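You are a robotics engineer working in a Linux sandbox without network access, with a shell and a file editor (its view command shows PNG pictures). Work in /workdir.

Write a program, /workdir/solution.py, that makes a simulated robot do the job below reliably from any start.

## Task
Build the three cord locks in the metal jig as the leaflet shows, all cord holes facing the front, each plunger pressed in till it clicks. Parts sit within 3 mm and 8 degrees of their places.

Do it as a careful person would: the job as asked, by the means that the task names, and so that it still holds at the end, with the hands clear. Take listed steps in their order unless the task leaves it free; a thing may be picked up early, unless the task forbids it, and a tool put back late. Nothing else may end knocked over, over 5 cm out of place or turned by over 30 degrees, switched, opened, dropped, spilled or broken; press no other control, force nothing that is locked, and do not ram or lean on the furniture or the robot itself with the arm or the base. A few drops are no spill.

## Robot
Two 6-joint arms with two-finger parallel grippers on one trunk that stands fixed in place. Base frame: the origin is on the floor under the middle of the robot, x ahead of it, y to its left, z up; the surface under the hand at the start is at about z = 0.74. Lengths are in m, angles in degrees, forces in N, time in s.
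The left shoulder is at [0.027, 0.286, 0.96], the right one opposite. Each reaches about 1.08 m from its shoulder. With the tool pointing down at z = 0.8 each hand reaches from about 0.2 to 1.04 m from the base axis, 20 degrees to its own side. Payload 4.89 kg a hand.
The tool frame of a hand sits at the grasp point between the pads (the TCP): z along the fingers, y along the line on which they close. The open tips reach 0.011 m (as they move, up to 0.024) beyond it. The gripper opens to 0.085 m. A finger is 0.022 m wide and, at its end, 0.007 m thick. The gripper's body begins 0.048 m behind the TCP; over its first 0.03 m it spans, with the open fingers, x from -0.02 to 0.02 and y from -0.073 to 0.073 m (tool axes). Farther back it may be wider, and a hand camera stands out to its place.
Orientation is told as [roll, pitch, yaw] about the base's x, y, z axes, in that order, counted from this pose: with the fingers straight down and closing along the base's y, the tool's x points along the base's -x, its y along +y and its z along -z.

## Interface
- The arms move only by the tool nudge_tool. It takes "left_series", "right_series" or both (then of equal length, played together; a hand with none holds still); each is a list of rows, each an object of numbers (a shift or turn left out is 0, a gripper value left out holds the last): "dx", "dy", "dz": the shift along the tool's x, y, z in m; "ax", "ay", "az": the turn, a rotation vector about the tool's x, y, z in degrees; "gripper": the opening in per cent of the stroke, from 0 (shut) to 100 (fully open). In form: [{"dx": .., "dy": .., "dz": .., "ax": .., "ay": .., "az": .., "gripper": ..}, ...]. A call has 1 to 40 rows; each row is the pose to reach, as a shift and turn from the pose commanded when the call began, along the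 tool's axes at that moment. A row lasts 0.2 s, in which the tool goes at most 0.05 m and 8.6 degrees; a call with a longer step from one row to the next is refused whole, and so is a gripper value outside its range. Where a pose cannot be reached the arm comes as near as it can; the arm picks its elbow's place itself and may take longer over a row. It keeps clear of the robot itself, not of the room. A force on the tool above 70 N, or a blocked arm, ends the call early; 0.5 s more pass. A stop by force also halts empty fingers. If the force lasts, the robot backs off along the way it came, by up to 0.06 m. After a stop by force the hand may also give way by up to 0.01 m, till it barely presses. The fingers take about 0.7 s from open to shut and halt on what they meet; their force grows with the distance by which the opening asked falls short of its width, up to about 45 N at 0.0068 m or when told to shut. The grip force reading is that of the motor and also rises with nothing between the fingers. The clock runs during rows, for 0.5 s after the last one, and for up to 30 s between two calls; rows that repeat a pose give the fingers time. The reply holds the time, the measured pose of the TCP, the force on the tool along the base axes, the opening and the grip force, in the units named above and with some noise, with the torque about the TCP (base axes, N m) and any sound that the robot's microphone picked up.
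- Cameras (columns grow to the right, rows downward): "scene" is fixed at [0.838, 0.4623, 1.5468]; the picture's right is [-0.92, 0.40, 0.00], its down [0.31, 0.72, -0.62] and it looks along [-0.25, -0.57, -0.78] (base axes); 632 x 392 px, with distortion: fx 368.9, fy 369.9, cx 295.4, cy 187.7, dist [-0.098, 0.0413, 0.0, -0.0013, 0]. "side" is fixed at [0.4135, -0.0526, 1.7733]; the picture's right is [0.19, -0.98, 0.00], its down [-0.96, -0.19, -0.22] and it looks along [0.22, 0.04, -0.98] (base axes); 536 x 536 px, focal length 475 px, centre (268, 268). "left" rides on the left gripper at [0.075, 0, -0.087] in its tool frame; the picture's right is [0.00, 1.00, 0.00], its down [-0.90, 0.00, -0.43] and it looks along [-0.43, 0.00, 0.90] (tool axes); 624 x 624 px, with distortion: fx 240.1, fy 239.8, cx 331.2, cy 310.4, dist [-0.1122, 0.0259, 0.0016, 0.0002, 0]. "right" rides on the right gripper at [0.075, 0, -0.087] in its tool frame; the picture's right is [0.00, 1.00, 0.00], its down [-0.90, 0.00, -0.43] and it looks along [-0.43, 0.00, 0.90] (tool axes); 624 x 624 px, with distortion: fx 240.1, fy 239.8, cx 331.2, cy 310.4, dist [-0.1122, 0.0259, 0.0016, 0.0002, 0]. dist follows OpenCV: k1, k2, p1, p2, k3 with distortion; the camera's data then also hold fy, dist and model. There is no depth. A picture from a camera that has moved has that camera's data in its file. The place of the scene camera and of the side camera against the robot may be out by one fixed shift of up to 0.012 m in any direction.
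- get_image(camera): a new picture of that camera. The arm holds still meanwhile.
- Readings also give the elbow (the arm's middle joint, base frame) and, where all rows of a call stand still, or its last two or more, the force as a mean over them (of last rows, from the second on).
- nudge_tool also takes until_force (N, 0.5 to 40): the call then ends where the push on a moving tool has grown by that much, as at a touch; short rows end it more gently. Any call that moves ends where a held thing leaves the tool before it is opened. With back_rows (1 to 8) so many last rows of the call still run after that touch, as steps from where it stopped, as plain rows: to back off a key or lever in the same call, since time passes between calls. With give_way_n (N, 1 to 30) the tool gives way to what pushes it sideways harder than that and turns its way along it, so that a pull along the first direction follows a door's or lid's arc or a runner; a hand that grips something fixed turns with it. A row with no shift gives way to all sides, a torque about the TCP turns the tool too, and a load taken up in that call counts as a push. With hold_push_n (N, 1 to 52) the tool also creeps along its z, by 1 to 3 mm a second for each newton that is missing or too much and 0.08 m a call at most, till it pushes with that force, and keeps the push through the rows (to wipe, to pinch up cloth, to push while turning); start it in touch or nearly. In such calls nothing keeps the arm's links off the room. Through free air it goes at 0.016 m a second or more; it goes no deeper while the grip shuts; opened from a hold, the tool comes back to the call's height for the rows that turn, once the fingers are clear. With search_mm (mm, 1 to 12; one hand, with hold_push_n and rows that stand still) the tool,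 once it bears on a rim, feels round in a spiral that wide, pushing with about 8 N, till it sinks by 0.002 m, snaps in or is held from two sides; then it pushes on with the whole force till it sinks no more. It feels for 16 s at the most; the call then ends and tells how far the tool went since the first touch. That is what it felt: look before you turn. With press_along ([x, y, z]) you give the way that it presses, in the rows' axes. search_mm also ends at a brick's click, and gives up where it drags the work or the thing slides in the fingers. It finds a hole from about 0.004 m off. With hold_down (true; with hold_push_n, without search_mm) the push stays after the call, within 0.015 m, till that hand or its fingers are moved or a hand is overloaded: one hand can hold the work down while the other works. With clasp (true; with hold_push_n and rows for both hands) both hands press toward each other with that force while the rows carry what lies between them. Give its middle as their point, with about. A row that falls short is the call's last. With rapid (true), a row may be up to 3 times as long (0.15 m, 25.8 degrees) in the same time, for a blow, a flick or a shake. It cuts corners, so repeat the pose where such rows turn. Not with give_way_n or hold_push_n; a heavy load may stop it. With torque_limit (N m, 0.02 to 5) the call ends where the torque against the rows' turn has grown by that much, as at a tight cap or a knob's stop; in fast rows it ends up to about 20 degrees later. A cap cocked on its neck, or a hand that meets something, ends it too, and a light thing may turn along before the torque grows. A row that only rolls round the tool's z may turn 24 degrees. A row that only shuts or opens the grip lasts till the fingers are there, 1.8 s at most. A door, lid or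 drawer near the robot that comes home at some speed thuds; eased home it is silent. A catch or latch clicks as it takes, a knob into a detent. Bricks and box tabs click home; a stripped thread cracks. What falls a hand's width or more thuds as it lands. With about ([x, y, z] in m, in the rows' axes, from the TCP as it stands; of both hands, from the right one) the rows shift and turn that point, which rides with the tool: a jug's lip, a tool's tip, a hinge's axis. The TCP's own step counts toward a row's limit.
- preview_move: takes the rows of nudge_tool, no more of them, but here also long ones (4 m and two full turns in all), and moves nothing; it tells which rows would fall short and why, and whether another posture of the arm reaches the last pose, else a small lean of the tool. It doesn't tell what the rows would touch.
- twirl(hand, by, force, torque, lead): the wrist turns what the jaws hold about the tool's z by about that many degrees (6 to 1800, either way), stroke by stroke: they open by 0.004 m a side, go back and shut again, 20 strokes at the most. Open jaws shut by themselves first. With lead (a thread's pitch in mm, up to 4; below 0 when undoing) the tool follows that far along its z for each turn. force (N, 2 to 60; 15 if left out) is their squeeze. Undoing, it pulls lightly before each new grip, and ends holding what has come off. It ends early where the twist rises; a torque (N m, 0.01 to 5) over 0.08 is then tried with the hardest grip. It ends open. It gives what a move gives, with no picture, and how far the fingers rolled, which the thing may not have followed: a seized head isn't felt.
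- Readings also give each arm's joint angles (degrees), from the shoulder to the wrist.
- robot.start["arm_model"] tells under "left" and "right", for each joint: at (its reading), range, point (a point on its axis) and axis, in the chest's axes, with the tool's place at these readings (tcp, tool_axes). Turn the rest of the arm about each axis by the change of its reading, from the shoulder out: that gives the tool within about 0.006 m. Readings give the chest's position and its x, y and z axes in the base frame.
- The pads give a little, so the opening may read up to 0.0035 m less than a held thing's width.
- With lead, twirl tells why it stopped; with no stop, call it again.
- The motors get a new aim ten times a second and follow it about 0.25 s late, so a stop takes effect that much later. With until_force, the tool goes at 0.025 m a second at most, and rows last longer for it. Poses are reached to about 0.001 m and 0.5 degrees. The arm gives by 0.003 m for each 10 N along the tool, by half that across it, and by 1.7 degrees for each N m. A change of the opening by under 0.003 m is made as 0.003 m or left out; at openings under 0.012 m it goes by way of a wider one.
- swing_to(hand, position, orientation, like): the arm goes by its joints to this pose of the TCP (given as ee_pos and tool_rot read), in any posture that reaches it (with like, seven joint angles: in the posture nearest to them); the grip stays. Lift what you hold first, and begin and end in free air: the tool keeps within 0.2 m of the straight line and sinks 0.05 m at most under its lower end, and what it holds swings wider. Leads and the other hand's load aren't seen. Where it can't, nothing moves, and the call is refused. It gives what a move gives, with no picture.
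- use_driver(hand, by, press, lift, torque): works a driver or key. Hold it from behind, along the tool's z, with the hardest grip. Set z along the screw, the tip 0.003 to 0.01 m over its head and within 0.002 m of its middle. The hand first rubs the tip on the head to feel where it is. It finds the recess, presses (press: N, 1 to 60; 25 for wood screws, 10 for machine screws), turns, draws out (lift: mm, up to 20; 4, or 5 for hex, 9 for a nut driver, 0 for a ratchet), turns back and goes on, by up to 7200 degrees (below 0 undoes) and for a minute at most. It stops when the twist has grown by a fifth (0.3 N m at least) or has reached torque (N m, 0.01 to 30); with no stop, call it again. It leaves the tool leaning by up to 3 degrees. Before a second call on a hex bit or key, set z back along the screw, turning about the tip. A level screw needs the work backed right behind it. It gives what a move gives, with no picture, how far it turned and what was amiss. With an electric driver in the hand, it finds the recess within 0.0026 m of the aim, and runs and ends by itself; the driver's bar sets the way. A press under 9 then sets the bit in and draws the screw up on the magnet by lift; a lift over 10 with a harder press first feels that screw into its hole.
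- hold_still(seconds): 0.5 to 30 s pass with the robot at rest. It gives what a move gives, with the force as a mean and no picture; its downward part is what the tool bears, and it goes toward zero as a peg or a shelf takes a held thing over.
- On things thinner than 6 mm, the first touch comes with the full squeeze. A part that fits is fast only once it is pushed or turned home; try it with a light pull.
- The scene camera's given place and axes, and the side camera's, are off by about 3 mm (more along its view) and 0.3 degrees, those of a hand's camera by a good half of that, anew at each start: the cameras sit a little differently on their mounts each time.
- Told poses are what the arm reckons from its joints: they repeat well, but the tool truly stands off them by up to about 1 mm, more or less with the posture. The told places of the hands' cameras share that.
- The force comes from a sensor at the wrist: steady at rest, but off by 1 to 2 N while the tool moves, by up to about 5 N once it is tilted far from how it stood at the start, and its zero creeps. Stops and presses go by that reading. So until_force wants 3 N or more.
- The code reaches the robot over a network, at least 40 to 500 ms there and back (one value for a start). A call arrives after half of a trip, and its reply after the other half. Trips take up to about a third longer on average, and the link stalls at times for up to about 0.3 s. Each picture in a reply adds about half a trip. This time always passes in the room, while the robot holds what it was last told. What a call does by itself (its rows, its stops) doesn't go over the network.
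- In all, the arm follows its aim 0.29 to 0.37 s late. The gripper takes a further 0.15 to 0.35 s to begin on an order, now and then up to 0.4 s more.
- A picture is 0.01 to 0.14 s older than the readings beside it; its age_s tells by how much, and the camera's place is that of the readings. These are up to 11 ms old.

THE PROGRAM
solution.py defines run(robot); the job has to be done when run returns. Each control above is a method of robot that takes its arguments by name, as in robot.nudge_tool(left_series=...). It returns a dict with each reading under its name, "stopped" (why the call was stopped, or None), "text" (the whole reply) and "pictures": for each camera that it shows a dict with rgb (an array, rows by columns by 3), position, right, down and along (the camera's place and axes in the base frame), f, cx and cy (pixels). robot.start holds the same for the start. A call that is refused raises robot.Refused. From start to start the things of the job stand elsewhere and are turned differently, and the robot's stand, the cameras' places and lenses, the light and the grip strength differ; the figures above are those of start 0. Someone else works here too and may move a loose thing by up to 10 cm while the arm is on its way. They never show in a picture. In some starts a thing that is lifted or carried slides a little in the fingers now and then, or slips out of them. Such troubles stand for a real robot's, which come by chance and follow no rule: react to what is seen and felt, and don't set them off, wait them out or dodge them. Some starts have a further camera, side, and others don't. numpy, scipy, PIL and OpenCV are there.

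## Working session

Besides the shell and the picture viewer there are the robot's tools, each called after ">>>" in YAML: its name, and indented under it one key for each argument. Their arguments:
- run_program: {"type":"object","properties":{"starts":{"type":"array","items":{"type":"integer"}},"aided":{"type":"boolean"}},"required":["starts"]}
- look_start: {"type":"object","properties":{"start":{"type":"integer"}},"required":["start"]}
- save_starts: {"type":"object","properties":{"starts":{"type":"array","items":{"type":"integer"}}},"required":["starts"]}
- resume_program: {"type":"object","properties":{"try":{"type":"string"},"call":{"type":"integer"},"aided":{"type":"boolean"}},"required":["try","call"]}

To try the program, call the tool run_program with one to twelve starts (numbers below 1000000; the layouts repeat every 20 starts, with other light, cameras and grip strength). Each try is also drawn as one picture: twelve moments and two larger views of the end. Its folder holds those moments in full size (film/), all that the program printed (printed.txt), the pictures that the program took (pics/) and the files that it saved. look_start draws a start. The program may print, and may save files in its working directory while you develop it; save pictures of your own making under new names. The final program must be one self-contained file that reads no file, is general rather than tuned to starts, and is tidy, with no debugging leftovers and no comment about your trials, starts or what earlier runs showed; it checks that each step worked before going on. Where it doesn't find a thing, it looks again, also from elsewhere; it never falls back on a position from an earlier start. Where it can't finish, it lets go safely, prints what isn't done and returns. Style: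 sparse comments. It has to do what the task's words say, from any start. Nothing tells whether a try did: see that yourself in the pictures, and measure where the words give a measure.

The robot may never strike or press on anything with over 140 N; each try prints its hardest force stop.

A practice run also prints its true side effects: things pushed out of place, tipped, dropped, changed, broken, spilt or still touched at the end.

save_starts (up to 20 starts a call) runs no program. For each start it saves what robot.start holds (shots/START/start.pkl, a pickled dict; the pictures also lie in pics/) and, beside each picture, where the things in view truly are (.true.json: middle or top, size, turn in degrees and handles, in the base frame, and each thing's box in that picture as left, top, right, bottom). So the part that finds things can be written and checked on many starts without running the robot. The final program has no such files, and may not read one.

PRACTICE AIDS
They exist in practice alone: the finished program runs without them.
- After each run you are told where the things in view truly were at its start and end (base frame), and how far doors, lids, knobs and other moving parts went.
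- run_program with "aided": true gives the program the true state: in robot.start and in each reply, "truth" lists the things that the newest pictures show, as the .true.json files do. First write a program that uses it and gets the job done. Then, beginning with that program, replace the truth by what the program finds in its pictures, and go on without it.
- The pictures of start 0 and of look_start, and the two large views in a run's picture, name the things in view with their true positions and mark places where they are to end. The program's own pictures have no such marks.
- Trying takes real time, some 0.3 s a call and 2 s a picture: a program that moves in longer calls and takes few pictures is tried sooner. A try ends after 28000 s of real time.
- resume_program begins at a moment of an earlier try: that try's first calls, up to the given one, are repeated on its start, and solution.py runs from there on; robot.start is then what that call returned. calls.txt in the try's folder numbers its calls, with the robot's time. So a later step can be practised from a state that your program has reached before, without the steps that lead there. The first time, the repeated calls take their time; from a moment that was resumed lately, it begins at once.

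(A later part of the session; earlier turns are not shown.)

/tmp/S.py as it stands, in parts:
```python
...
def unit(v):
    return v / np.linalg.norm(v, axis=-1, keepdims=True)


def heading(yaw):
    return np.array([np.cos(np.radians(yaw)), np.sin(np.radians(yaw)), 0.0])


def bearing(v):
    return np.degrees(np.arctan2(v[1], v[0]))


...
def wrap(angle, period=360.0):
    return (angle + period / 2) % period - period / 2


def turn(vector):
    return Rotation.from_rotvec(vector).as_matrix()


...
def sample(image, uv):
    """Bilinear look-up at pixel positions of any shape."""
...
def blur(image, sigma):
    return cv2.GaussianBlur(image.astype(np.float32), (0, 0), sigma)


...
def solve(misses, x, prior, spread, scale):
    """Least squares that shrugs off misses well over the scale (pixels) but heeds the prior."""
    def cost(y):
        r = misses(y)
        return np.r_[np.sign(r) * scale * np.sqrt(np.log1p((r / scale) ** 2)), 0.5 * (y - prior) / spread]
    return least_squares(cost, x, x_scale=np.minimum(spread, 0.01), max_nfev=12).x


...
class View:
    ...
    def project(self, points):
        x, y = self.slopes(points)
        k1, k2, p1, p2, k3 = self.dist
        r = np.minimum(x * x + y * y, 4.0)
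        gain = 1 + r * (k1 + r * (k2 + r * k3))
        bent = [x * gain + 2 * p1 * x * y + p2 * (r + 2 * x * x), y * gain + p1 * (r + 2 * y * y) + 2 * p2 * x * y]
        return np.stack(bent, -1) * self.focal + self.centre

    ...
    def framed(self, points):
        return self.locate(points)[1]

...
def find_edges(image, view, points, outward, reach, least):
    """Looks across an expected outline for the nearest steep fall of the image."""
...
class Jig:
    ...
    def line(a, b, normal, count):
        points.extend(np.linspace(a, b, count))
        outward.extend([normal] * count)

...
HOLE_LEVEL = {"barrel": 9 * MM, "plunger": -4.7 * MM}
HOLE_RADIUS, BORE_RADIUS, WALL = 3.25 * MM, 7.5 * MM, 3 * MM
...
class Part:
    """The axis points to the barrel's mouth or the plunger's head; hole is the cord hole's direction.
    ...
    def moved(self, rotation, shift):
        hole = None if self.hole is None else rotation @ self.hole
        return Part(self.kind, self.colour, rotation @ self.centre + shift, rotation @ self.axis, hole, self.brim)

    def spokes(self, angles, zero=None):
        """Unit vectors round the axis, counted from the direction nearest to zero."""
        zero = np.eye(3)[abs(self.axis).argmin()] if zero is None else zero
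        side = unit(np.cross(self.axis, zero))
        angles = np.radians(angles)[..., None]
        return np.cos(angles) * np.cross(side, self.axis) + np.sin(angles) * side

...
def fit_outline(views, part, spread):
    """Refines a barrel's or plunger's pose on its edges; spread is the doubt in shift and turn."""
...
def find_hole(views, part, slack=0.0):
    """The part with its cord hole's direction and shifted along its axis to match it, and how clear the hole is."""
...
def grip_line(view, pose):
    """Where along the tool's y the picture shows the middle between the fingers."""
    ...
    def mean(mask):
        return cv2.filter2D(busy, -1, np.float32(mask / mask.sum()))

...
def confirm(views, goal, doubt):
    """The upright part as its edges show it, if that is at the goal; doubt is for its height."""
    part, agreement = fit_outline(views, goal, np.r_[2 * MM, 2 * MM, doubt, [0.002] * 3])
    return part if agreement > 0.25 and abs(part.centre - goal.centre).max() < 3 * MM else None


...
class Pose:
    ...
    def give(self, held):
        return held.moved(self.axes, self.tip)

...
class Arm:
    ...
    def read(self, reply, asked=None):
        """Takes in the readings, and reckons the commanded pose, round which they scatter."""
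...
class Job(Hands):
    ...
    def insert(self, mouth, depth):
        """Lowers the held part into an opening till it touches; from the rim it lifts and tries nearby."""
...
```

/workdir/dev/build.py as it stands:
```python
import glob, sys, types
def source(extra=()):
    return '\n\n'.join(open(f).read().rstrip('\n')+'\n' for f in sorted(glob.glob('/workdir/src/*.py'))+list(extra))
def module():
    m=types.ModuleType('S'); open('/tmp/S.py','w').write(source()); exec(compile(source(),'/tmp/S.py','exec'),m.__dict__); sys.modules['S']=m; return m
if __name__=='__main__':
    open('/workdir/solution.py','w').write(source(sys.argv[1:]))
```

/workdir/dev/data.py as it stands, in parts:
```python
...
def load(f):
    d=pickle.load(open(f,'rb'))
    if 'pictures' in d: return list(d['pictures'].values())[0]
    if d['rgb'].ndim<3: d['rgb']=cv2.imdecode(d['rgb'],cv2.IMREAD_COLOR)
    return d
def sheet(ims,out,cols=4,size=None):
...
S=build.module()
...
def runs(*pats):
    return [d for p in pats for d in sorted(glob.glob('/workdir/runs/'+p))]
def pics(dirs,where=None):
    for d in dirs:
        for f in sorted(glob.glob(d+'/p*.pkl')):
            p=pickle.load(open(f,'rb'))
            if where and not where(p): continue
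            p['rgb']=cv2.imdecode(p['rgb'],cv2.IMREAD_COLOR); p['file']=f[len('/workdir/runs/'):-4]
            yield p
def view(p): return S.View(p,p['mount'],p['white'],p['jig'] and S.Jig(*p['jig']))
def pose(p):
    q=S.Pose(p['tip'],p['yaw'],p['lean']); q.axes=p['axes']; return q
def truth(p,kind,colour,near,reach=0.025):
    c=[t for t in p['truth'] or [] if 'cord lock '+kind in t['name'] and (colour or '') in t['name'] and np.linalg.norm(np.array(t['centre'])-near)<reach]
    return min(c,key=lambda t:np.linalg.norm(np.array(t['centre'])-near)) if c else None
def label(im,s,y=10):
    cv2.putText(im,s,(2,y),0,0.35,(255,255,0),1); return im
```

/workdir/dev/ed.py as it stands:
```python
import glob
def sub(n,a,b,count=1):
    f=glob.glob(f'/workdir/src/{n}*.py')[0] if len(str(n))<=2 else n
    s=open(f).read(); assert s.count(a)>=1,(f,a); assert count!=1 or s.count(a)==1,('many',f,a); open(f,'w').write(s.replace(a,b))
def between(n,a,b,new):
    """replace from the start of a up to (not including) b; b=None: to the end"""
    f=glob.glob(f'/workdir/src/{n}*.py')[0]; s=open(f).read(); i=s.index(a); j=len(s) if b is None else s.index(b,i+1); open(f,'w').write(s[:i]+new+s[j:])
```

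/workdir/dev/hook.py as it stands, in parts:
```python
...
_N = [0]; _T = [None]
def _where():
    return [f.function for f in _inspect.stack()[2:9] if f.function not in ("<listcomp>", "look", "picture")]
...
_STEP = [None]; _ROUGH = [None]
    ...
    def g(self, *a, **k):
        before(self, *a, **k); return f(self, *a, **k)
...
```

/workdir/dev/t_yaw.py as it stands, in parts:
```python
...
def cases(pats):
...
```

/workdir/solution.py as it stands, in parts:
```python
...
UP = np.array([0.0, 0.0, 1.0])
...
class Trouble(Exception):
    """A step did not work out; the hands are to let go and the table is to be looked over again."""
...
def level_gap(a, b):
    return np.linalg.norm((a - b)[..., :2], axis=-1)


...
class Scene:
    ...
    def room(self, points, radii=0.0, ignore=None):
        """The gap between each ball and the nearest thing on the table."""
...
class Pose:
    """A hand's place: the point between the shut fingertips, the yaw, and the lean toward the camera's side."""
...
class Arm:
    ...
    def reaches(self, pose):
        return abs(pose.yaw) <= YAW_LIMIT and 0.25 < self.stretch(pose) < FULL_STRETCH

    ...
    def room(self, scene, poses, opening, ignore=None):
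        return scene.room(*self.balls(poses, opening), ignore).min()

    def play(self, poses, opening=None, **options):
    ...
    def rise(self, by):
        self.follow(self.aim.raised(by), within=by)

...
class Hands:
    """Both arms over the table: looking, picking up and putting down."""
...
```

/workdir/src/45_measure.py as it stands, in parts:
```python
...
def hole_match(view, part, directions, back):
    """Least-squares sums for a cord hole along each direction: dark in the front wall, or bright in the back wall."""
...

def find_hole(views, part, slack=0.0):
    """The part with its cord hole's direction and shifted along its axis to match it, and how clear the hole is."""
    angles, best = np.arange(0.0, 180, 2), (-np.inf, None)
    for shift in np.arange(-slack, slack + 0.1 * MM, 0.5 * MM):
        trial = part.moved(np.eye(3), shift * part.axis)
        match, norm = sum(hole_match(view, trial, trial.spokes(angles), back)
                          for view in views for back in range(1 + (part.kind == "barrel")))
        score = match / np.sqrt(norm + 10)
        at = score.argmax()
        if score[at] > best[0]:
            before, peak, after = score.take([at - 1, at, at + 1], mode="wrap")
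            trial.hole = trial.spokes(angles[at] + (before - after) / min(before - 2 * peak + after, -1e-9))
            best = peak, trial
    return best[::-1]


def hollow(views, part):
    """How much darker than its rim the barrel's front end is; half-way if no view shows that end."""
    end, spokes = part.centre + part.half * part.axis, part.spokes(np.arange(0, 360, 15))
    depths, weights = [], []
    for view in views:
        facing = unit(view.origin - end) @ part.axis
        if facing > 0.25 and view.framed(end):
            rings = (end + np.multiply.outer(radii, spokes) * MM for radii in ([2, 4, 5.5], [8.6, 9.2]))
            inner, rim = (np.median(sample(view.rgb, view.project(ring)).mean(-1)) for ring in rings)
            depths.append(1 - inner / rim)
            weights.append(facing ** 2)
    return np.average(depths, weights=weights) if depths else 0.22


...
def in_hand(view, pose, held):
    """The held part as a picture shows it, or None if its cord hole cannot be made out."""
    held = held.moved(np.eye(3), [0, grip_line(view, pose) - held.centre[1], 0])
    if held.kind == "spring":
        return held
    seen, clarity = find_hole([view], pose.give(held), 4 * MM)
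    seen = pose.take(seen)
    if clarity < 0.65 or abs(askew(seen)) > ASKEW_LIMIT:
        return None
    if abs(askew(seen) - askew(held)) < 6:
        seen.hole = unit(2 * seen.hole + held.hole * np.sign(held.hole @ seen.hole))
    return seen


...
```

```bash
cd /workdir && export OMP_NUM_THREADS=1 OPENBLAS_NUM_THREADS=1; cat > dev/mkpre2.py <<'EOF'
import sys; sys.path.insert(0,'/workdir/dev')
from data import *
MM=1e-3
out=[]
for G,t,c,cen in pickle.load(open('/tmp/pre.pkl','rb')):
    for q in G: q['rgb']=cv2.imdecode(q['rgb'],cv2.IMREAD_COLOR)
    vs=[view(q) for q in G]; jz=G[0]['jig'][0][2]
    sunk=cen[2]-jz>0.003
    part=S.Part('plunger',c,cen,brim=jz-4*MM if sunk else 0)
    part,ag=S.fit_outline(vs,part,np.r_[4*MM,4*MM,0.2*MM,0.002,0.002,0.2])
    for q in G: q['rgb']=cv2.imencode('.png',q['rgb'])[1]
    out.append((G,t['yaw']+90,c,part.centre,part.axis,part.brim,np.array(t['centre'])))
pickle.dump(out,open('/tmp/pre2.pkl','wb'))
EOF
python dev/mkpre2.py; cat > /tmp/a.py <<'EOF'
import sys; sys.path.insert(0,'/workdir/dev')
from data import *
MM=1e-3
bins={}; ex=[]; dz=[]
A=np.linspace(-70,70,141); L=np.arange(-12,4.01,0.125)
for G,true,c,cen,ax,brim,tc in pickle.load(open('/tmp/pre2.pkl','rb')):
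    part=S.Part('plunger',c,cen,ax); dz.append((cen-tc)[2]*1e3)
    for q in G:
        q['rgb']=cv2.imdecode(q['rgb'],cv2.IMREAD_COLOR); v=view(q)
        eye=v.origin-cen; rel=S.wrap(S.bearing(eye)-true,180); h=S.heading(S.bearing(eye)-rel)
        el=np.degrees(np.arcsin(S.unit(eye)[2]))
        if q['lean']<25: continue
        W=cen+7*MM*part.spokes(A,h)[None]+L[::-1,None,None]*MM*ax
        im=S.sample(v.rgb,v.project(W)).mean(-1); im=im/np.median(im)
        bins.setdefault(int(round(rel/25)),[]).append(im)
        if abs(rel)<10 and len(ex)<200: ex.append(label(np.dstack([np.clip(im*150,0,255).astype('u1')]*3).copy(),'%s %.0f %.0f'%(q['file'][9:12],rel,el)))
print(np.mean(dz),np.std(dz),{k:len(v) for k,v in bins.items()})
def grid(im):
    im=cv2.resize(np.dstack([np.clip(im*150,0,255).astype('u1')]*3),(282,258))
    for a in (-27.7,0,27.7): cv2.line(im,(int(141+2*a),0),(int(141+2*a),258),(255,255,0))
    for l in (-4.7-3.25,-4.7,-4.7+3.25): cv2.line(im,(0,int((4-l)*16)),(282,int((4-l)*16)),(255,255,0))
    return im
sheet([grid(np.mean(bins[k],0)) for k in (-2,-1,0,1,2)]+[cv2.resize(e,(282,258)) for e in ex[::7][:10]],'v/show.png',5)
EOF
python /tmp/a.py
```

```text
-0.8738785315898677 0.48264643270435675 {3: 28, -2: 87, 0: 87, 2: 83, -3: 44, -1: 44, 1: 36, 4: 1, -4: 2}
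```

View /workdir/v/show.png

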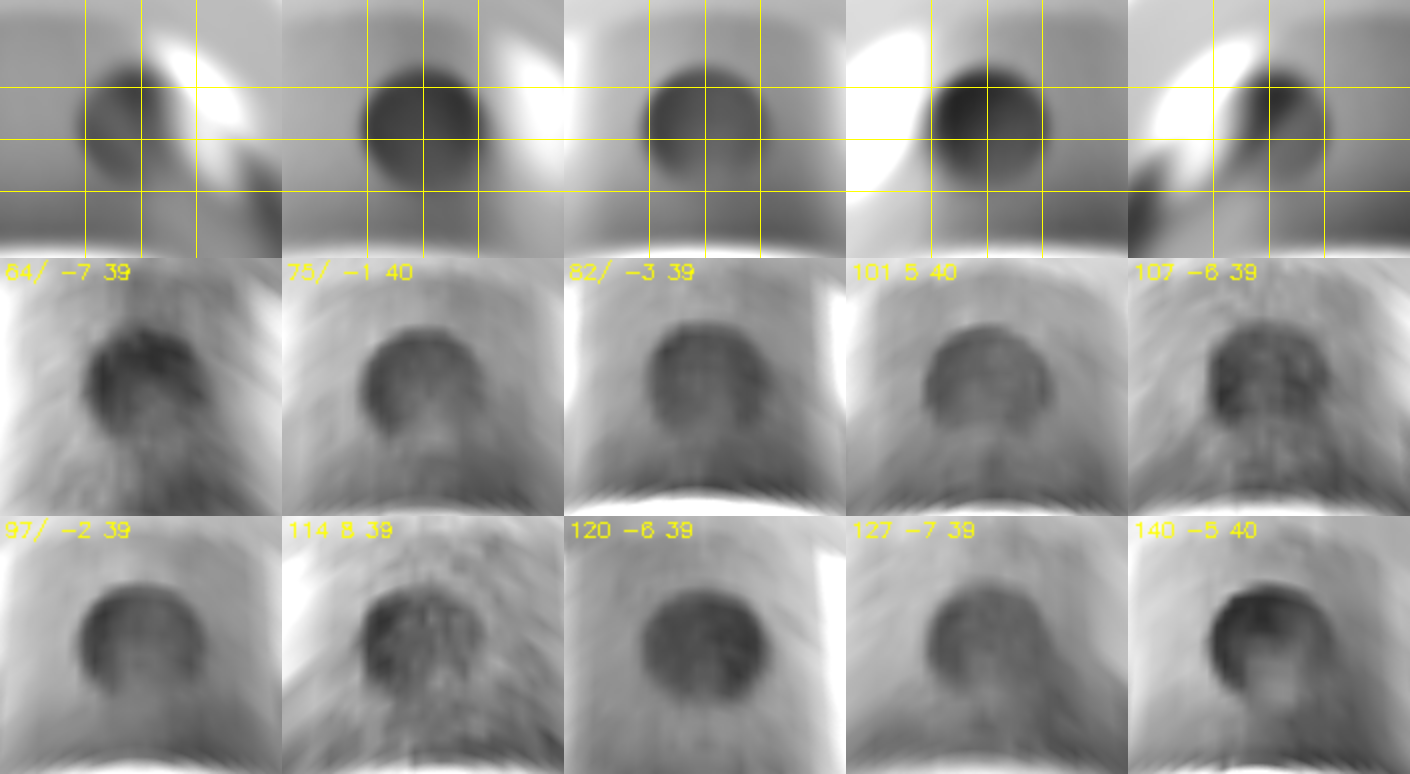

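```bash
cd /workdir && export OMP_NUM_THREADS=1 OPENBLAS_NUM_THREADS=1; cat > dev/t_rim.py <<'EOF'
import sys; sys.path.insert(0,'/workdir/dev')
from data import *
import os
MM=1e-3; unit=S.unit
def rim(part,x,angles):
    hole=S.turn(x[0]*part.axis)@part.hole
    out=np.cos(angles)[:,None]*part.axis+np.sin(angles)[:,None]*np.cross(part.axis,hole)
    r=S.HOLE_RADIUS+x[2]
    deep=np.sqrt(part.shape[0,0]**2-(r*np.sin(angles))**2)[:,None]*hole
    mid=part.centre+(S.HOLE_LEVEL[part.kind]+x[1])*part.axis+r*out
    return np.r_[mid+deep,mid-deep],np.r_[out,out]
def fit_rim(views,part,span=120,face=0.35,least=0.06,sig=0.6,reaches=(2.5,2,1.5),rs=0.3):
    angles=np.radians(np.arange(-span,span+1,7.5)); x=np.zeros(3)
    images=[np.log(S.blur(v.rgb.mean(-1),sig)+8) for v in views]
    def misses(x):
        P,_=rim(part,x,angles)
        return np.concatenate([((v.project(P[use])-f[use])*n[use]).sum(1) for v,(f,n,use) in zip(views,marks)])
    for reach in reaches:
        P,out=rim(part,x,angles); marks=[]
        wall=unit(np.cross(np.cross(part.axis,P-part.centre),part.axis))
        tang=np.cross(np.tile(part.hole,(len(P),1)),wall*0+out); 
        for v,im in zip(views,images):
            ray=unit(v.origin-P)
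            # in-wall inward direction
            inward=-(out-(out*wall).sum(1)[:,None]/ (wall@part.hole)[:,None]*part.hole)
            t=np.cross(wall,np.cross(out,part.hole)*0+unit(out-(out*wall).sum(1)[:,None]*wall))
            inward=unit(np.cross(t,ray)); inward*=-np.sign((np.cross(t,ray)*np.cross(np.cross(t,wall),ray*0+wall)).sum(1)*0+(inward*(np.cross(wall,t)*np.sign((np.cross(wall,t)*out).sum(1))[:,None])).sum(1))[:,None]
            f,n,clear=S.find_edges(im,v,P,inward,reach,least)
            up=(part.shape[-1,1]-(P-part.centre)@part.axis)/(ray@part.axis)
            aside=np.linalg.norm(np.cross(P-part.centre+ray*up[:,None],part.axis),axis=1)
            bare=(aside>part.radius+0.5*MM)|(part.kind=='barrel')
            marks.append((f,n,clear&bare&((ray*wall).sum(1)>face)&v.framed(P)))
        if not sum(m[2].sum() for m in marks): return part.hole,0,x
        x=S.solve(misses,x,0.0,np.array([0.15,1*MM,rs*MM]),reach/4)
    return S.turn(x[0]*part.axis)@part.hole,(abs(misses(x))<0.8).sum(),x
if __name__=='__main__':
  opts=[eval('dict(%s)'%a) for a in sys.argv[1:]]
  if not os.path.exists('/tmp/rimset.pkl'):
    PRE=[];INH=[]
    for G,true,c,cen,ax,brim,tc in pickle.load(open('/tmp/pre2.pkl','rb')):
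        if len(G)<4: continue
        part=S.Part('plunger',c,cen,ax,brim=brim)
        vs=[view(dict(q,rgb=cv2.imdecode(q['rgb'],cv2.IMREAD_COLOR))) for q in G]
        s=S.find_hole(vs,part,1.5*MM)[0]; PRE.append((G,true,(s.kind,s.colour,s.centre,s.axis,s.hole)))
    for p in pickle.load(open('/tmp/pyaw.pkl','rb')):
        k,c,cen,ax,hole=p['held']; held=S.Part(k,c,cen,ax,hole); ps=pose(p); v=view(p); t=p['t']
        if hole is None or t['tilt']>6: continue
        h2=held.moved(np.eye(3),[0,S.grip_line(v,ps)-held.centre[1],0])
        s,cl=S.find_hole([v],ps.give(h2),4*MM)
        INH.append(([dict(p,rgb=cv2.imencode('.png',p['rgb'])[1])],t['yaw']+90,(s.kind,s.colour,s.centre,s.axis,s.hole)))
    pickle.dump((PRE,INH),open('/tmp/rimset.pkl','wb'))
  for name,D in zip(('pre','inhand'),pickle.load(open('/tmp/rimset.pkl','rb'))):
    E=[]
    for G,true,a in D:
        vs=[view(dict(q,rgb=cv2.imdecode(q['rgb'],cv2.IMREAD_COLOR))) for q in G]; part=S.Part(*a)
        row=[(S.wrap(S.bearing(part.hole)-true,180),0,0,0)]
        for o in opts:
            h,n,x=fit_rim(vs,part,**o); row.append((S.wrap(S.bearing(h)-true,180),n,x[1]*1e3,x[2]*1e3))
        E.append(row)
    E=np.array(E); np.save('/tmp/E_%s.npy'%name,E)
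    for k in range(E.shape[1]):
        e=E[:,k]; print(name,len(e),(['old']+sys.argv[1:])[k],'err %.2f sd %.2f max %.1f n %d/%d dz %.2f dr %.2f'%(e[:,0].mean(),e[:,0].std(),abs(e[:,0]).max(),e[:,1].min(),np.median(e[:,1]),e[:,2].mean(),e[:,3].mean()))
EOF
time python dev/t_rim.py '' 'span=90' 'span=150' 'face=0.5' 'sig=0.4' 'least=0.12'
```

```text
pre 140 old err -1.57 sd 1.37 max 5.4 n 0/0 dz 0.00 dr 0.00
pre 140  err 0.29 sd 0.76 max 2.1 n 55/89 dz -0.10 dr 0.28
pre 140 span=90 err 0.26 sd 0.76 max 2.1 n 43/71 dz -0.03 dr 0.23
pre 140 span=150 err 0.30 sd 0.77 max 2.5 n 70/104 dz -0.10 dr 0.28
pre 140 face=0.5 err 0.12 sd 1.04 max 7.0 n 26/54 dz -0.06 dr 0.27
pre 140 sig=0.4 err 0.30 sd 0.77 max 2.2 n 58/89 dz -0.10 dr 0.30
pre 140 least=0.12 err 0.32 sd 0.81 max 2.6 n 47/85 dz -0.10 dr 0.28
inhand 216 old err -0.37 sd 1.73 max 5.5 n 0/0 dz 0.00 dr 0.00
inhand 216  err 0.71 sd 1.64 max 5.3 n 16/33 dz 0.39 dr 0.10
inhand 216 span=90 err 0.58 sd 1.44 max 4.6 n 12/25 dz 0.41 dr 0.09
inhand 216 span=150 err 0.74 sd 1.72 max 5.8 n 20/41 dz 0.40 dr 0.10
inhand 216 face=0.5 err -0.37 sd 1.70 max 5.5 n 0/4 dz 0.26 dr 0.02
inhand 216 sig=0.4 err 0.66 sd 1.65 max 5.3 n 16/33 dz 0.40 dr 0.12
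inhand 216 least=0.12 err 0.71 sd 1.64 max 5.3 n 16/33 dz 0.39 dr 0.10
real	2m13.886s
user	2m12.540s
sys	0m0.654s
```

```bash
cd /workdir && export OMP_NUM_THREADS=1 OPENBLAS_NUM_THREADS=1; tail -17 runs/020_start154/log.txt | cut -c1-200; grep "INSPECT.*teal" runs/020_start154/log.txt; python - <<'EOF'
import sys; sys.path.insert(0,'/workdir/dev')
from data import *
for p in pics(['/workdir/runs/020_start154'],lambda p:p['step'] and p['step'][1]=='teal' and ('in_place' in p['where'] or 'line_up' in p['where'])):
    print(p['file'],p['step'],[(t['name'][15:],t['yaw'],t['tilt']) for t in p['truth'] if 'teal' in t['name']])
E=[]
for p in pickle.load(open('/tmp/pyaw.pkl','rb')):
    k,c,cen,ax,hole=p['held']
    if hole is None: continue
    e=S.wrap(S.bearing(pose(p).give(S.Part(k,c,cen,ax,hole)).hole)-p['t']['yaw']-90,180)
    if abs(e)>4.5: E.append((p['file'],round(e,1),p['t']['tilt']))
print(E)
EOF
```

```text
 613.5 p101 r grip<grasp<pick<fetch rows3 held=None tip [ 679.1 -147.7  797.4] yaw -11.2 lean -0.0 err [-0.4  0.   0.1] w 35.6 F [ 0.7 -0.1  0.1]   
 616.9 p101 r feel_down<grasp<pick<fetch rows12 held=None tip [ 679.7 -147.4  767.5] yaw -11.7 lean -0.1 err [0.1 0.4 0.1] w 35.6 F [0.9 0.1 0.7] {'until_force': 6.0}  
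 619.1 p101 r grip<grasp<pick<fetch rows3 held=None tip [ 679.7 -147.4  767.6] yaw -11.7 lean -0.1 err [0.1 0.3 0.2] w 20.0 F [ 1.  -0.1  1.1]   
 620.5 p101 r follow<rise<line_up<fetch rows2 held=teal plunger tip [ 679.7 -147.6  781.7] yaw -11.7 lean -0.1 err [ 0.1 -0.  -0.8] w 20.0 F [0.9 0.  0. ]   
 624.6 p101 r follow<travel<line_up<fetch rows16 held=teal plunger tip [644.9  59.8 805.4] yaw -0.5 lean -0.1 err [-0.2 -0.3 -1. ] w 19.7 F [ 1.4 -0.7  0.6]   
INHAND teal plunger (array([-0. ,  0.5,  1. ]), np.float64(0.3), np.float64(3.7))
 626.5 p102 r follow<insert<install rows2 held=teal plunger tip [645.1  59.6 804.7] yaw -3.7 lean -0.1 err [0.  0.  0.3] w 19.7 F [ 0.8 -0.4  0.6]   
 630.4 p102 r feel_down<insert<install rows17 held=teal plunger tip [644.8  59.9 786.7] yaw -3.6 lean -0.1 err [-0.3  0.3  5.3] w 19.7 F [ 1.1 -0.2  2.2] {'until_force': 5.0} stopped in row 16 (right 
 635.8 p102 r feel_down<install<work_on rows22 held=teal plunger tip [646.5  60.2 778. ] yaw -3.7 lean 0.3 err [ 1.8  0.3 11.3] w 19.2 F [0.9 0.3 3.1] {'until_force': 20.0} stopped in row 22 (right ha
 637.8 p102 r grip<release<install rows3 held=None tip [646.6  60.4 777. ] yaw -3.7 lean 0.3 err [ 0.1  0.2 -1. ] w 28.9 F [0.6 0.3 1. ]   
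 639.4 p102 r follow<rise<release<install rows3 held=None tip [646.5  60.2 807.2] yaw -3.7 lean 0.3 err [-0.  -0.1 -0.5] w 28.9 F [ 0.9 -0.4  0. ]   
 642.0 p102 r follow<travel<vantage<inspect rows8 held=None tip [675.7  60.2 804.7] yaw 0.0 lean 35.0 err [ 0.6  0.1 -0.4] w 84.8 F [ 1.5 -1.5  1.2]   
 645.0 p103 r follow<travel<vantage<inspect rows8 held=None tip [719.7  59.9 794.9] yaw -0.1 lean -0.0 err [-0.4 -0.2 -0.2] w 84.8 F [0.6 0.2 0.6]   
INSPECT p104 teal plunger -> (array([  0.4, -59.5,   4.5]), np.float64(2.7))
 647.2 p104 r grip<let_go<withdraw<run rows3 held=None tip [719.7  59.9 795. ] yaw -0.1 lean 0.1 err [-0.2 -0.2 -0.1] w 84.8 F [0.4 0.3 0.7]   
 648.8 p104 r follow<rise<let_go<withdraw rows3 held=None tip [720.1  60.4 825. ] yaw -0.1 lean 0.1 err [ 0.3  0.4 -0. ] w 84.8 F [ 0.9  0.  -0.2]   
 654.3 p104 r follow<travel<park<withdraw rows23 held=None tip [ 451.3 -450.5  980.1] yaw 0.0 lean -0.0 err [ 1.3 -0.5  0.1] w 84.8 F [0.9 0.2 0.7]   
INSPECT p63 teal barrel -> (array([ -0.5, -60.1,   6.4]), np.float64(0.4))
INSPECT p81 teal spring -> (array([ -0.7, -60.3,   5.9]), False)
INSPECT p104 teal plunger -> (array([  0.4, -59.5,   4.5]), np.float64(2.7))
020_start154/p061 ('barrel', 'teal') [('barrel', -90.0, 0), ('plunger', -99.0, 0)]
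020_start154/p062 ('barrel', 'teal') [('barrel', -90.0, 0), ('plunger', -99.0, 0)]
020_start154/p063 ('barrel', 'teal') [('barrel', -90.0, 0), ('plunger', -99.0, 0)]
020_start154/p079 ('spring', 'teal') [('barrel', -90.0, 0), ('plunger', -99.0, 0)]
020_start154/p080 ('spring', 'teal') [('barrel', -90.0, 0), ('plunger', -99.0, 0)]
020_start154/p081 ('spring', 'teal') [('barrel', -90.0, 0), ('plunger', -99.0, 0)]
020_start154/p102 ('plunger', 'teal') [('barrel', -90.0, 0), ('plunger', -87.0, 1)]
020_start154/p103 ('plunger', 'teal') [('barrel', -87.0, 0), ('plunger', -86.0, 0)]
020_start154/p104 ('plunger', 'teal') [('barrel', -87.0, 0), ('plunger', -86.0, 0)]
[('010_start41/p062', np.float64(12.9), 1), ('011_start64/p075', np.float64(-34.2), 0), ('011_start64/p083', np.float64(-34.1), 0), ('011_start64/p091', np.float64(-12.4), 2), ('011_start68/p101', np.float64(-24.9), 1), ('011_start68/p109', np.float64(24.9), 0), ('011_start68/p117', np.float64(25.0), 0), ('011_start69/p099', np.float64(29.2), 1), ('011_start69/p107', np.float64(22.5), 1), ('011_start69/p115', np.float64(12.4), 1), ('011_start70/p079', np.float64(15.7), 1), ('011_start70/p087', np.float64(32.3), 1), ('011_start70/p095', np.float64(-19.0), 1), ('011_start75/p097', np.float64(-22.8), 0), ('011_start75/p105', np.float64(-21.8), 1), ('011_start77/p074', np.float64(24.0), 0), ('011_start77/p082', np.float64(21.2), 0), ('011_start77/p090', np.float64(25.3), 1), ('012_start97/p175', np.float64(-28.0), 1), ('014_start103/p069', np.float64(-18.6), 1), ('014_start109/p111', np.float64(-4.7), 0), ('014_start109/p126', np.float64(-24.8), 1), ('020_start154/p094', np.float64(-4.5), 1)]
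```

```bash
cd /workdir && export OMP_NUM_THREADS=1 OPENBLAS_NUM_THREADS=1; cat > /tmp/e.py <<'EOF'
import sys; sys.path.insert(0,'/workdir/dev')
from ed import *
sub(45,'''def hollow(views, part):
''','''def fit_rim(views, part):
    """The cord hole's direction from the edges of its upper half, which uneven light does not shift."""
    angles = np.radians(np.arange(-90, 91, 7.5))[:, None]

    def rim(x, view):
        hole = turn(x[0] * part.axis) @ part.hole * np.sign(part.hole @ (view.origin - part.centre))
        across, along = (HOLE_RADIUS + x[2]) * np.sin(angles), (HOLE_RADIUS + x[2]) * np.cos(angles)
        wall = across * np.cross(part.axis, hole) + np.sqrt(part.shape[0, 0] ** 2 - across ** 2) * hole
        return part.centre + wall + (HOLE_LEVEL[part.kind] + x[1] + along) * part.axis, unit(wall)

    def misses(x):
        return np.concatenate([((view.project(rim(x, view)[0]) - found) * normal).sum(1) * use
                               for view, (found, normal, use) in zip(views, marks)])

    images = [np.log(blur(view.rgb.mean(-1), 0.6) + 8) for view in views]
    x = np.zeros(3)
    for reach in (2.5, 2, 1.5):
        marks = []
        for view, image in zip(views, images):
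            points, wall = rim(x, view)
            ray = unit(view.origin - points)
            inward = unit(np.cross(ray, np.gradient(points, axis=0)))
            found, normal, clear = find_edges(image, view, points, inward, reach, 0.06)
            marks.append((found, normal, clear & view.framed(points) & ((ray * wall).sum(1) > 0.35)))
        x = solve(misses, x, 0.0, np.array([0.15, 1 * MM, 0.3 * MM]), reach / 4)
    return turn(x[0] * part.axis) @ part.hole


def hollow(views, part):
''')
EOF
python /tmp/e.py
cat > dev/mkrim.py <<'EOF'
import sys; sys.path.insert(0,'/workdir/dev')
from data import *
import t_yaw
MM=1e-3
PRE,INH=pickle.load(open('/tmp/rimset.pkl','rb'))
D={'plunger pre':PRE,'plunger hand':INH,'barrel pre':[],'barrel hand':[],'jig barrel':[],'jig lock':[]}
def dec(q): return view(dict(q,rgb=cv2.imdecode(q['rgb'],cv2.IMREAD_COLOR)))
def tup(s): return (s.kind,s.colour,s.centre,s.axis,s.hole)
def slim(q): return {k:v for k,v in q.items() if k!='truth'}
for d in runs('01[4-8]*','020*'):
    files=sorted(glob.glob(d+'/p*.pkl')); P=[dict(pickle.load(open(f,'rb')),file=f[14:-4]) for f in files]
    for i,p in enumerate(P):
        if not (p['step'] and p['step'][0]=='barrel'): continue
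        if p['where'][0]=='pick' and all('vantage' in q['where'] and 'examine' in q['where'] for q in P[i-3:i]):
            k,c,cen,ax=p['rough']; t=truth(p,'barrel',c,cen,0.006); t0=truth(P[i-3],'barrel',c,cen,0.006)
            if not t or not t0 or t['tilt']>2 or ax[2]<0.99: continue
            G=P[i-3:i+1]; vs=[dec(q) for q in G]
            part,_=S.fit_outline(vs,S.Part(k,c,cen),np.r_[4*MM,4*MM,0.2*MM,0.002,0.002,0.2])
            D['barrel pre'].append(([slim(q) for q in G],t['yaw']+90,tup(S.find_hole(vs,part,1*MM)[0])))
        if 'line_up' in p['where'] and p['held'] and p['held'][4] is not None:
            held=S.Part(*p['held']); ps=pose(p); v=dec(p); t=truth(p,'barrel',held.colour,ps.give(held).centre)
            if not t or t['tilt']>6: continue
            s,cl=S.find_hole([v],ps.give(held.moved(np.eye(3),[0,S.grip_line(v,ps)-held.centre[1],0])),4*MM)
            if cl>0.65: D['barrel hand'].append(([slim(p)],t['yaw']+90,tup(s)))
for a,b,stage,col,seat,tb in t_yaw.cases(['01[5-8]*','020*']):
    if stage=='spring': continue
    vs=[view(a),view(b)]
    s=S.confirm(vs,S.Part('barrel',col,seat+16.5*MM*S.UP,brim=seat[2]+13*MM),0.05*MM if stage=='plunger' else 3*MM)
    if s is None: continue
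    s,cl=S.find_hole(vs[:1],s,1*MM)
    if cl>1.4: D['jig lock' if stage=='plunger' else 'jig barrel'].append(([dict(slim(a),rgb=cv2.imencode('.png',a['rgb'])[1])],tb['yaw']+90,tup(s)))
pickle.dump(D,open('/workdir/dev/rim.pkl','wb'))
EOF
python dev/mkrim.py
cat > dev/t_rim.py <<'EOF'
import sys; sys.path.insert(0,'/workdir/dev')
from data import *
for name,D in pickle.load(open('/workdir/dev/rim.pkl','rb')).items():
    if sys.argv[1:] and not any(a in name for a in sys.argv[1:]): continue
    E=[]
    for G,true,a in D:
        vs=[view(dict(q,rgb=cv2.imdecode(q['rgb'],cv2.IMREAD_COLOR))) for q in G]; part=S.Part(*a)
        E.append([S.wrap(S.bearing(h)-true,180) for h in (part.hole,S.fit_rim(vs,part))])
    E=np.array(E); E=np.c_[E,E.mean(1)]
    print(name,len(E),'mean',E.mean(0),'sd',E.std(0),'max',abs(E).max(0))
EOF
python dev/t_rim.py
```

```text
plunger pre 140 mean [-1.57  0.58 -0.49] sd [1.37 5.89 3.15] max [ 5.39 20.39 10.47]
plunger hand 216 mean [-0.37 -0.57 -0.47] sd [1.73 5.31 2.92] max [ 5.48 22.66 12.61]
barrel pre 116 mean [-0.24 -0.75 -0.5 ] sd [5.83 7.92 6.57] max [59.14 69.66 64.4 ]
barrel hand 111 mean [0.16 1.23 0.7 ] sd [0.53 4.82 2.44] max [ 1.57 13.54  6.78]
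jig barrel 73 mean [ 0.01 -0.18 -0.09] sd [0.62 2.5  1.41] max [ 1.69 16.08  8.17]
jig lock 67 mean [-0.38  0.97  0.29] sd [0.91 3.65 1.85] max [ 2.93 12.55  6.1 ]
```

```bash
cd /workdir && export OMP_NUM_THREADS=1 OPENBLAS_NUM_THREADS=1; python - <<'EOF'
import sys; sys.path.insert(0,'/workdir/dev')
from ed import *
sub(45,'np.cross(ray, np.gradient(points, axis=0))','np.cross(np.gradient(points, axis=0), ray)')
sub('/workdir/dev/t_rim.py',"    print(name,","    print([(D[i][0][0]['file'],E[i,:2]) for i in np.nonzero(abs(E[:,1])>4.7)[0]]); E=E[abs(E[:,0])<20]\n    print(name,")
EOF
python dev/t_rim.py
```

```text
[]
plunger pre 140 mean [-1.57  0.27 -0.65] sd [1.37 0.76 0.91] max [5.39 2.08 3.59]
[]
plunger hand 216 mean [-0.37  0.58  0.1 ] sd [1.73 1.45 1.5 ] max [5.48 4.6  4.61]
[('016_start121/p046', array([19.63,  7.1 ])), ('016_start127/p097', array([-59.14, -62.55]))]
barrel pre 115 mean [0.28 0.24 0.26] sd [1.97 1.26 1.5 ] max [19.63  7.1  13.37]
[]
barrel hand 111 mean [0.16 0.21 0.19] sd [0.53 0.49 0.44] max [1.57 1.47 1.44]
[]
jig barrel 73 mean [0.01 0.11 0.06] sd [0.62 0.81 0.69] max [1.69 2.02 1.85]
[]
jig lock 67 mean [-0.38 -0.14 -0.26] sd [0.91 0.91 0.83] max [2.93 2.68 2.47]
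```

```bash
cd /workdir && export OMP_NUM_THREADS=1 OPENBLAS_NUM_THREADS=1; python - <<'EOF'
import sys; sys.path.insert(0,'/workdir/dev')
from ed import *
s=open('/workdir/src/45_measure.py').read()
i=s.index('def find_hole'); j=s.index('def fit_rim'); k=s.index('def hollow')
new='''def find_hole(views, part, slack):
    """The part with its cord hole's direction and shifted along its axis to match it, and how clear the hole is."""
    directions, clarity = part.spokes(np.arange(0.0, 180, 2)), -np.inf
    for shift in np.arange(-slack, slack + 0.1 * MM, 0.5 * MM):
        trial = part.moved(np.eye(3), shift * part.axis)
        match, norm = sum(hole_match(view, trial, directions, back)
                          for view in views for back in range(1 + (part.kind == "barrel")))
        score = match / np.sqrt(norm + 10)
        if score.max() > clarity:
            best, clarity, trial.hole = trial, score.max(), directions[score.argmax()]
    best.hole = fit_rim(views, best)
    return best, clarity


'''
open('/workdir/src/45_measure.py','w').write(s[:i]+s[j:k]+new+s[k:])
sub(45,'unit(2 * seen.hole + held.hole','unit(seen.hole + held.hole')
EOF
grep -n "find_hole" src/*.py; grep -h "feel_down<install" runs/01[4-8]*/log.txt runs/020*/log.txt | python -c "
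import sys,re,numpy as np
z=[];n=0
for l in sys.stdin:
    m=re.search(r'tip \[([^\]]*)\]',l); z.append(float(m.group(1).split()[2])); n+=('snap' in l or 'click' in l)
print(len(z),n,np.percentile(z,[0,5,25,50,75,95,100]))"; grep -h "feel_down<install" runs/020_start154/log.txt | cut -c1-600; grep -c press_again runs/0*/log.txt | grep -v ":0"
```

```text
src/45_measure.py:65:def find_hole(views, part, slack):
src/45_measure.py:108:        part.hole = find_hole(views, part, 1 * MM)[0].hole
src/45_measure.py:129:    seen, clarity = find_hole([view], pose.give(held), 4 * MM)
src/80_job.py:155:        barrel, clarity = find_hole(views[:1], barrel, 1 * MM)
84 84 [777.6   778.    780.775 782.15  782.5   783.2   784.   ]
 525.3 p87 r feel_down<install<work_on rows22 held=red plunger tip [648.  180.4 778. ] yaw -7.1 lean 0.3 err [ 1.4  0.7 14.1] w 19.2 F [ 0.4 -0.4  1.7] {'until_force': 20.0} stopped in row 21 (right hand): the force on the tool changed by as much as was asked; the commanded pose now lies on the row's line, as far along as  snap
 581.7 p95 r feel_down<install<work_on rows22 held=black plunger tip [647.4 120.4 777.9] yaw -7.3 lean 0.2 err [ 1.4  0.4 13.8] w 19.2 F [ 0.5 -0.1  2. ] {'until_force': 20.0} stopped in row 20 (right hand): the force on the tool changed by as much as was asked; the commanded pose now lies on the row's line, as far along as  snap
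 635.8 p102 r feel_down<install<work_on rows22 held=teal plunger tip [646.5  60.2 778. ] yaw -3.7 lean 0.3 err [ 1.8  0.3 11.3] w 19.2 F [0.9 0.3 3.1] {'until_force': 20.0} stopped in row 22 (right hand): the force on the tool changed by as much as was asked; the commanded pose now lies on the row's line, as far along as  snap
```

```bash
cd /workdir && cat > dev/fault3.py <<'EOF'
# ======== practice only: weak first press; drops just after the lift or over the blocks
_RNG = [None]; _HIT = []
def _rng(arm):
    if _RNG[0] is None: _RNG[0] = np.random.default_rng(int(arm.robot.start["pictures"]["left"]["rgb"].sum()))
    return _RNG[0]
_travel = Hands.travel
def _travel2(self, goal, opening=None):
    a = self.arm
    if a.held and "line_up" in _where()[:2] + [_inspect.stack()[1].function] and _STEP[0] not in _HIT:
        _HIT.append(_STEP[0]); g = _rng(a)
        if g.random() < {"barrel": 0.3, "spring": 0.3, "plunger": 0.7}[a.held.kind]:
            if a.held.kind == "plunger":
                stop = Pose(a.pose.tip + g.uniform(0, 0.025) * unit((goal.tip - a.pose.tip) * [1, 1, 0]) + g.uniform(0, 0.02) * UP, a.pose.yaw)
            else:
                cells = self.scene.grid[self.scene.block]
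                cells = cells[self.scene.room(cells + 0.04 * UP) > 0.02]
                cells = cells[np.argsort(level_gap(cells, a.pose.tip))[:600]]
                stop = Pose(cells[g.integers(len(cells))] + 0.06 * UP, a.pose.yaw)
            if a.reaches(stop):
                _travel(self, stop)
                name, a.held = a.held.name, None
                print("FAULT drop", name, np.round(a.pose.tip * 1e3), "p%d" % _N[0])
                on = 0.012 * unit((goal.tip - stop.tip) * [1, 1, 0])
                a.play([Pose(a.pose.tip + on * k / 4, a.pose.yaw, a.pose.lean) for k in range(1, 5)], a.width + 0.012)
                a.rise(0.012)
                raise Trouble(f"the {name} slipped out of the fingers")
    return _travel(self, goal, opening)
Hands.travel = _travel2
_feel = Arm.feel_down
def _feel2(self, goal, force=5.0, step=2 * MM):
    if force == 20.0 and _rng(self).random() < 0.7:
        print("FAULT weak press p%d" % _N[0]); force = 3.0
    return _feel(self, goal, force, step)
Arm.feel_down = _feel2
EOF
python dev/build.py dev/hook.py dev/fault3.py && python -c "import ast;ast.parse(open('solution.py').read())"
```

```text
(no output)
```

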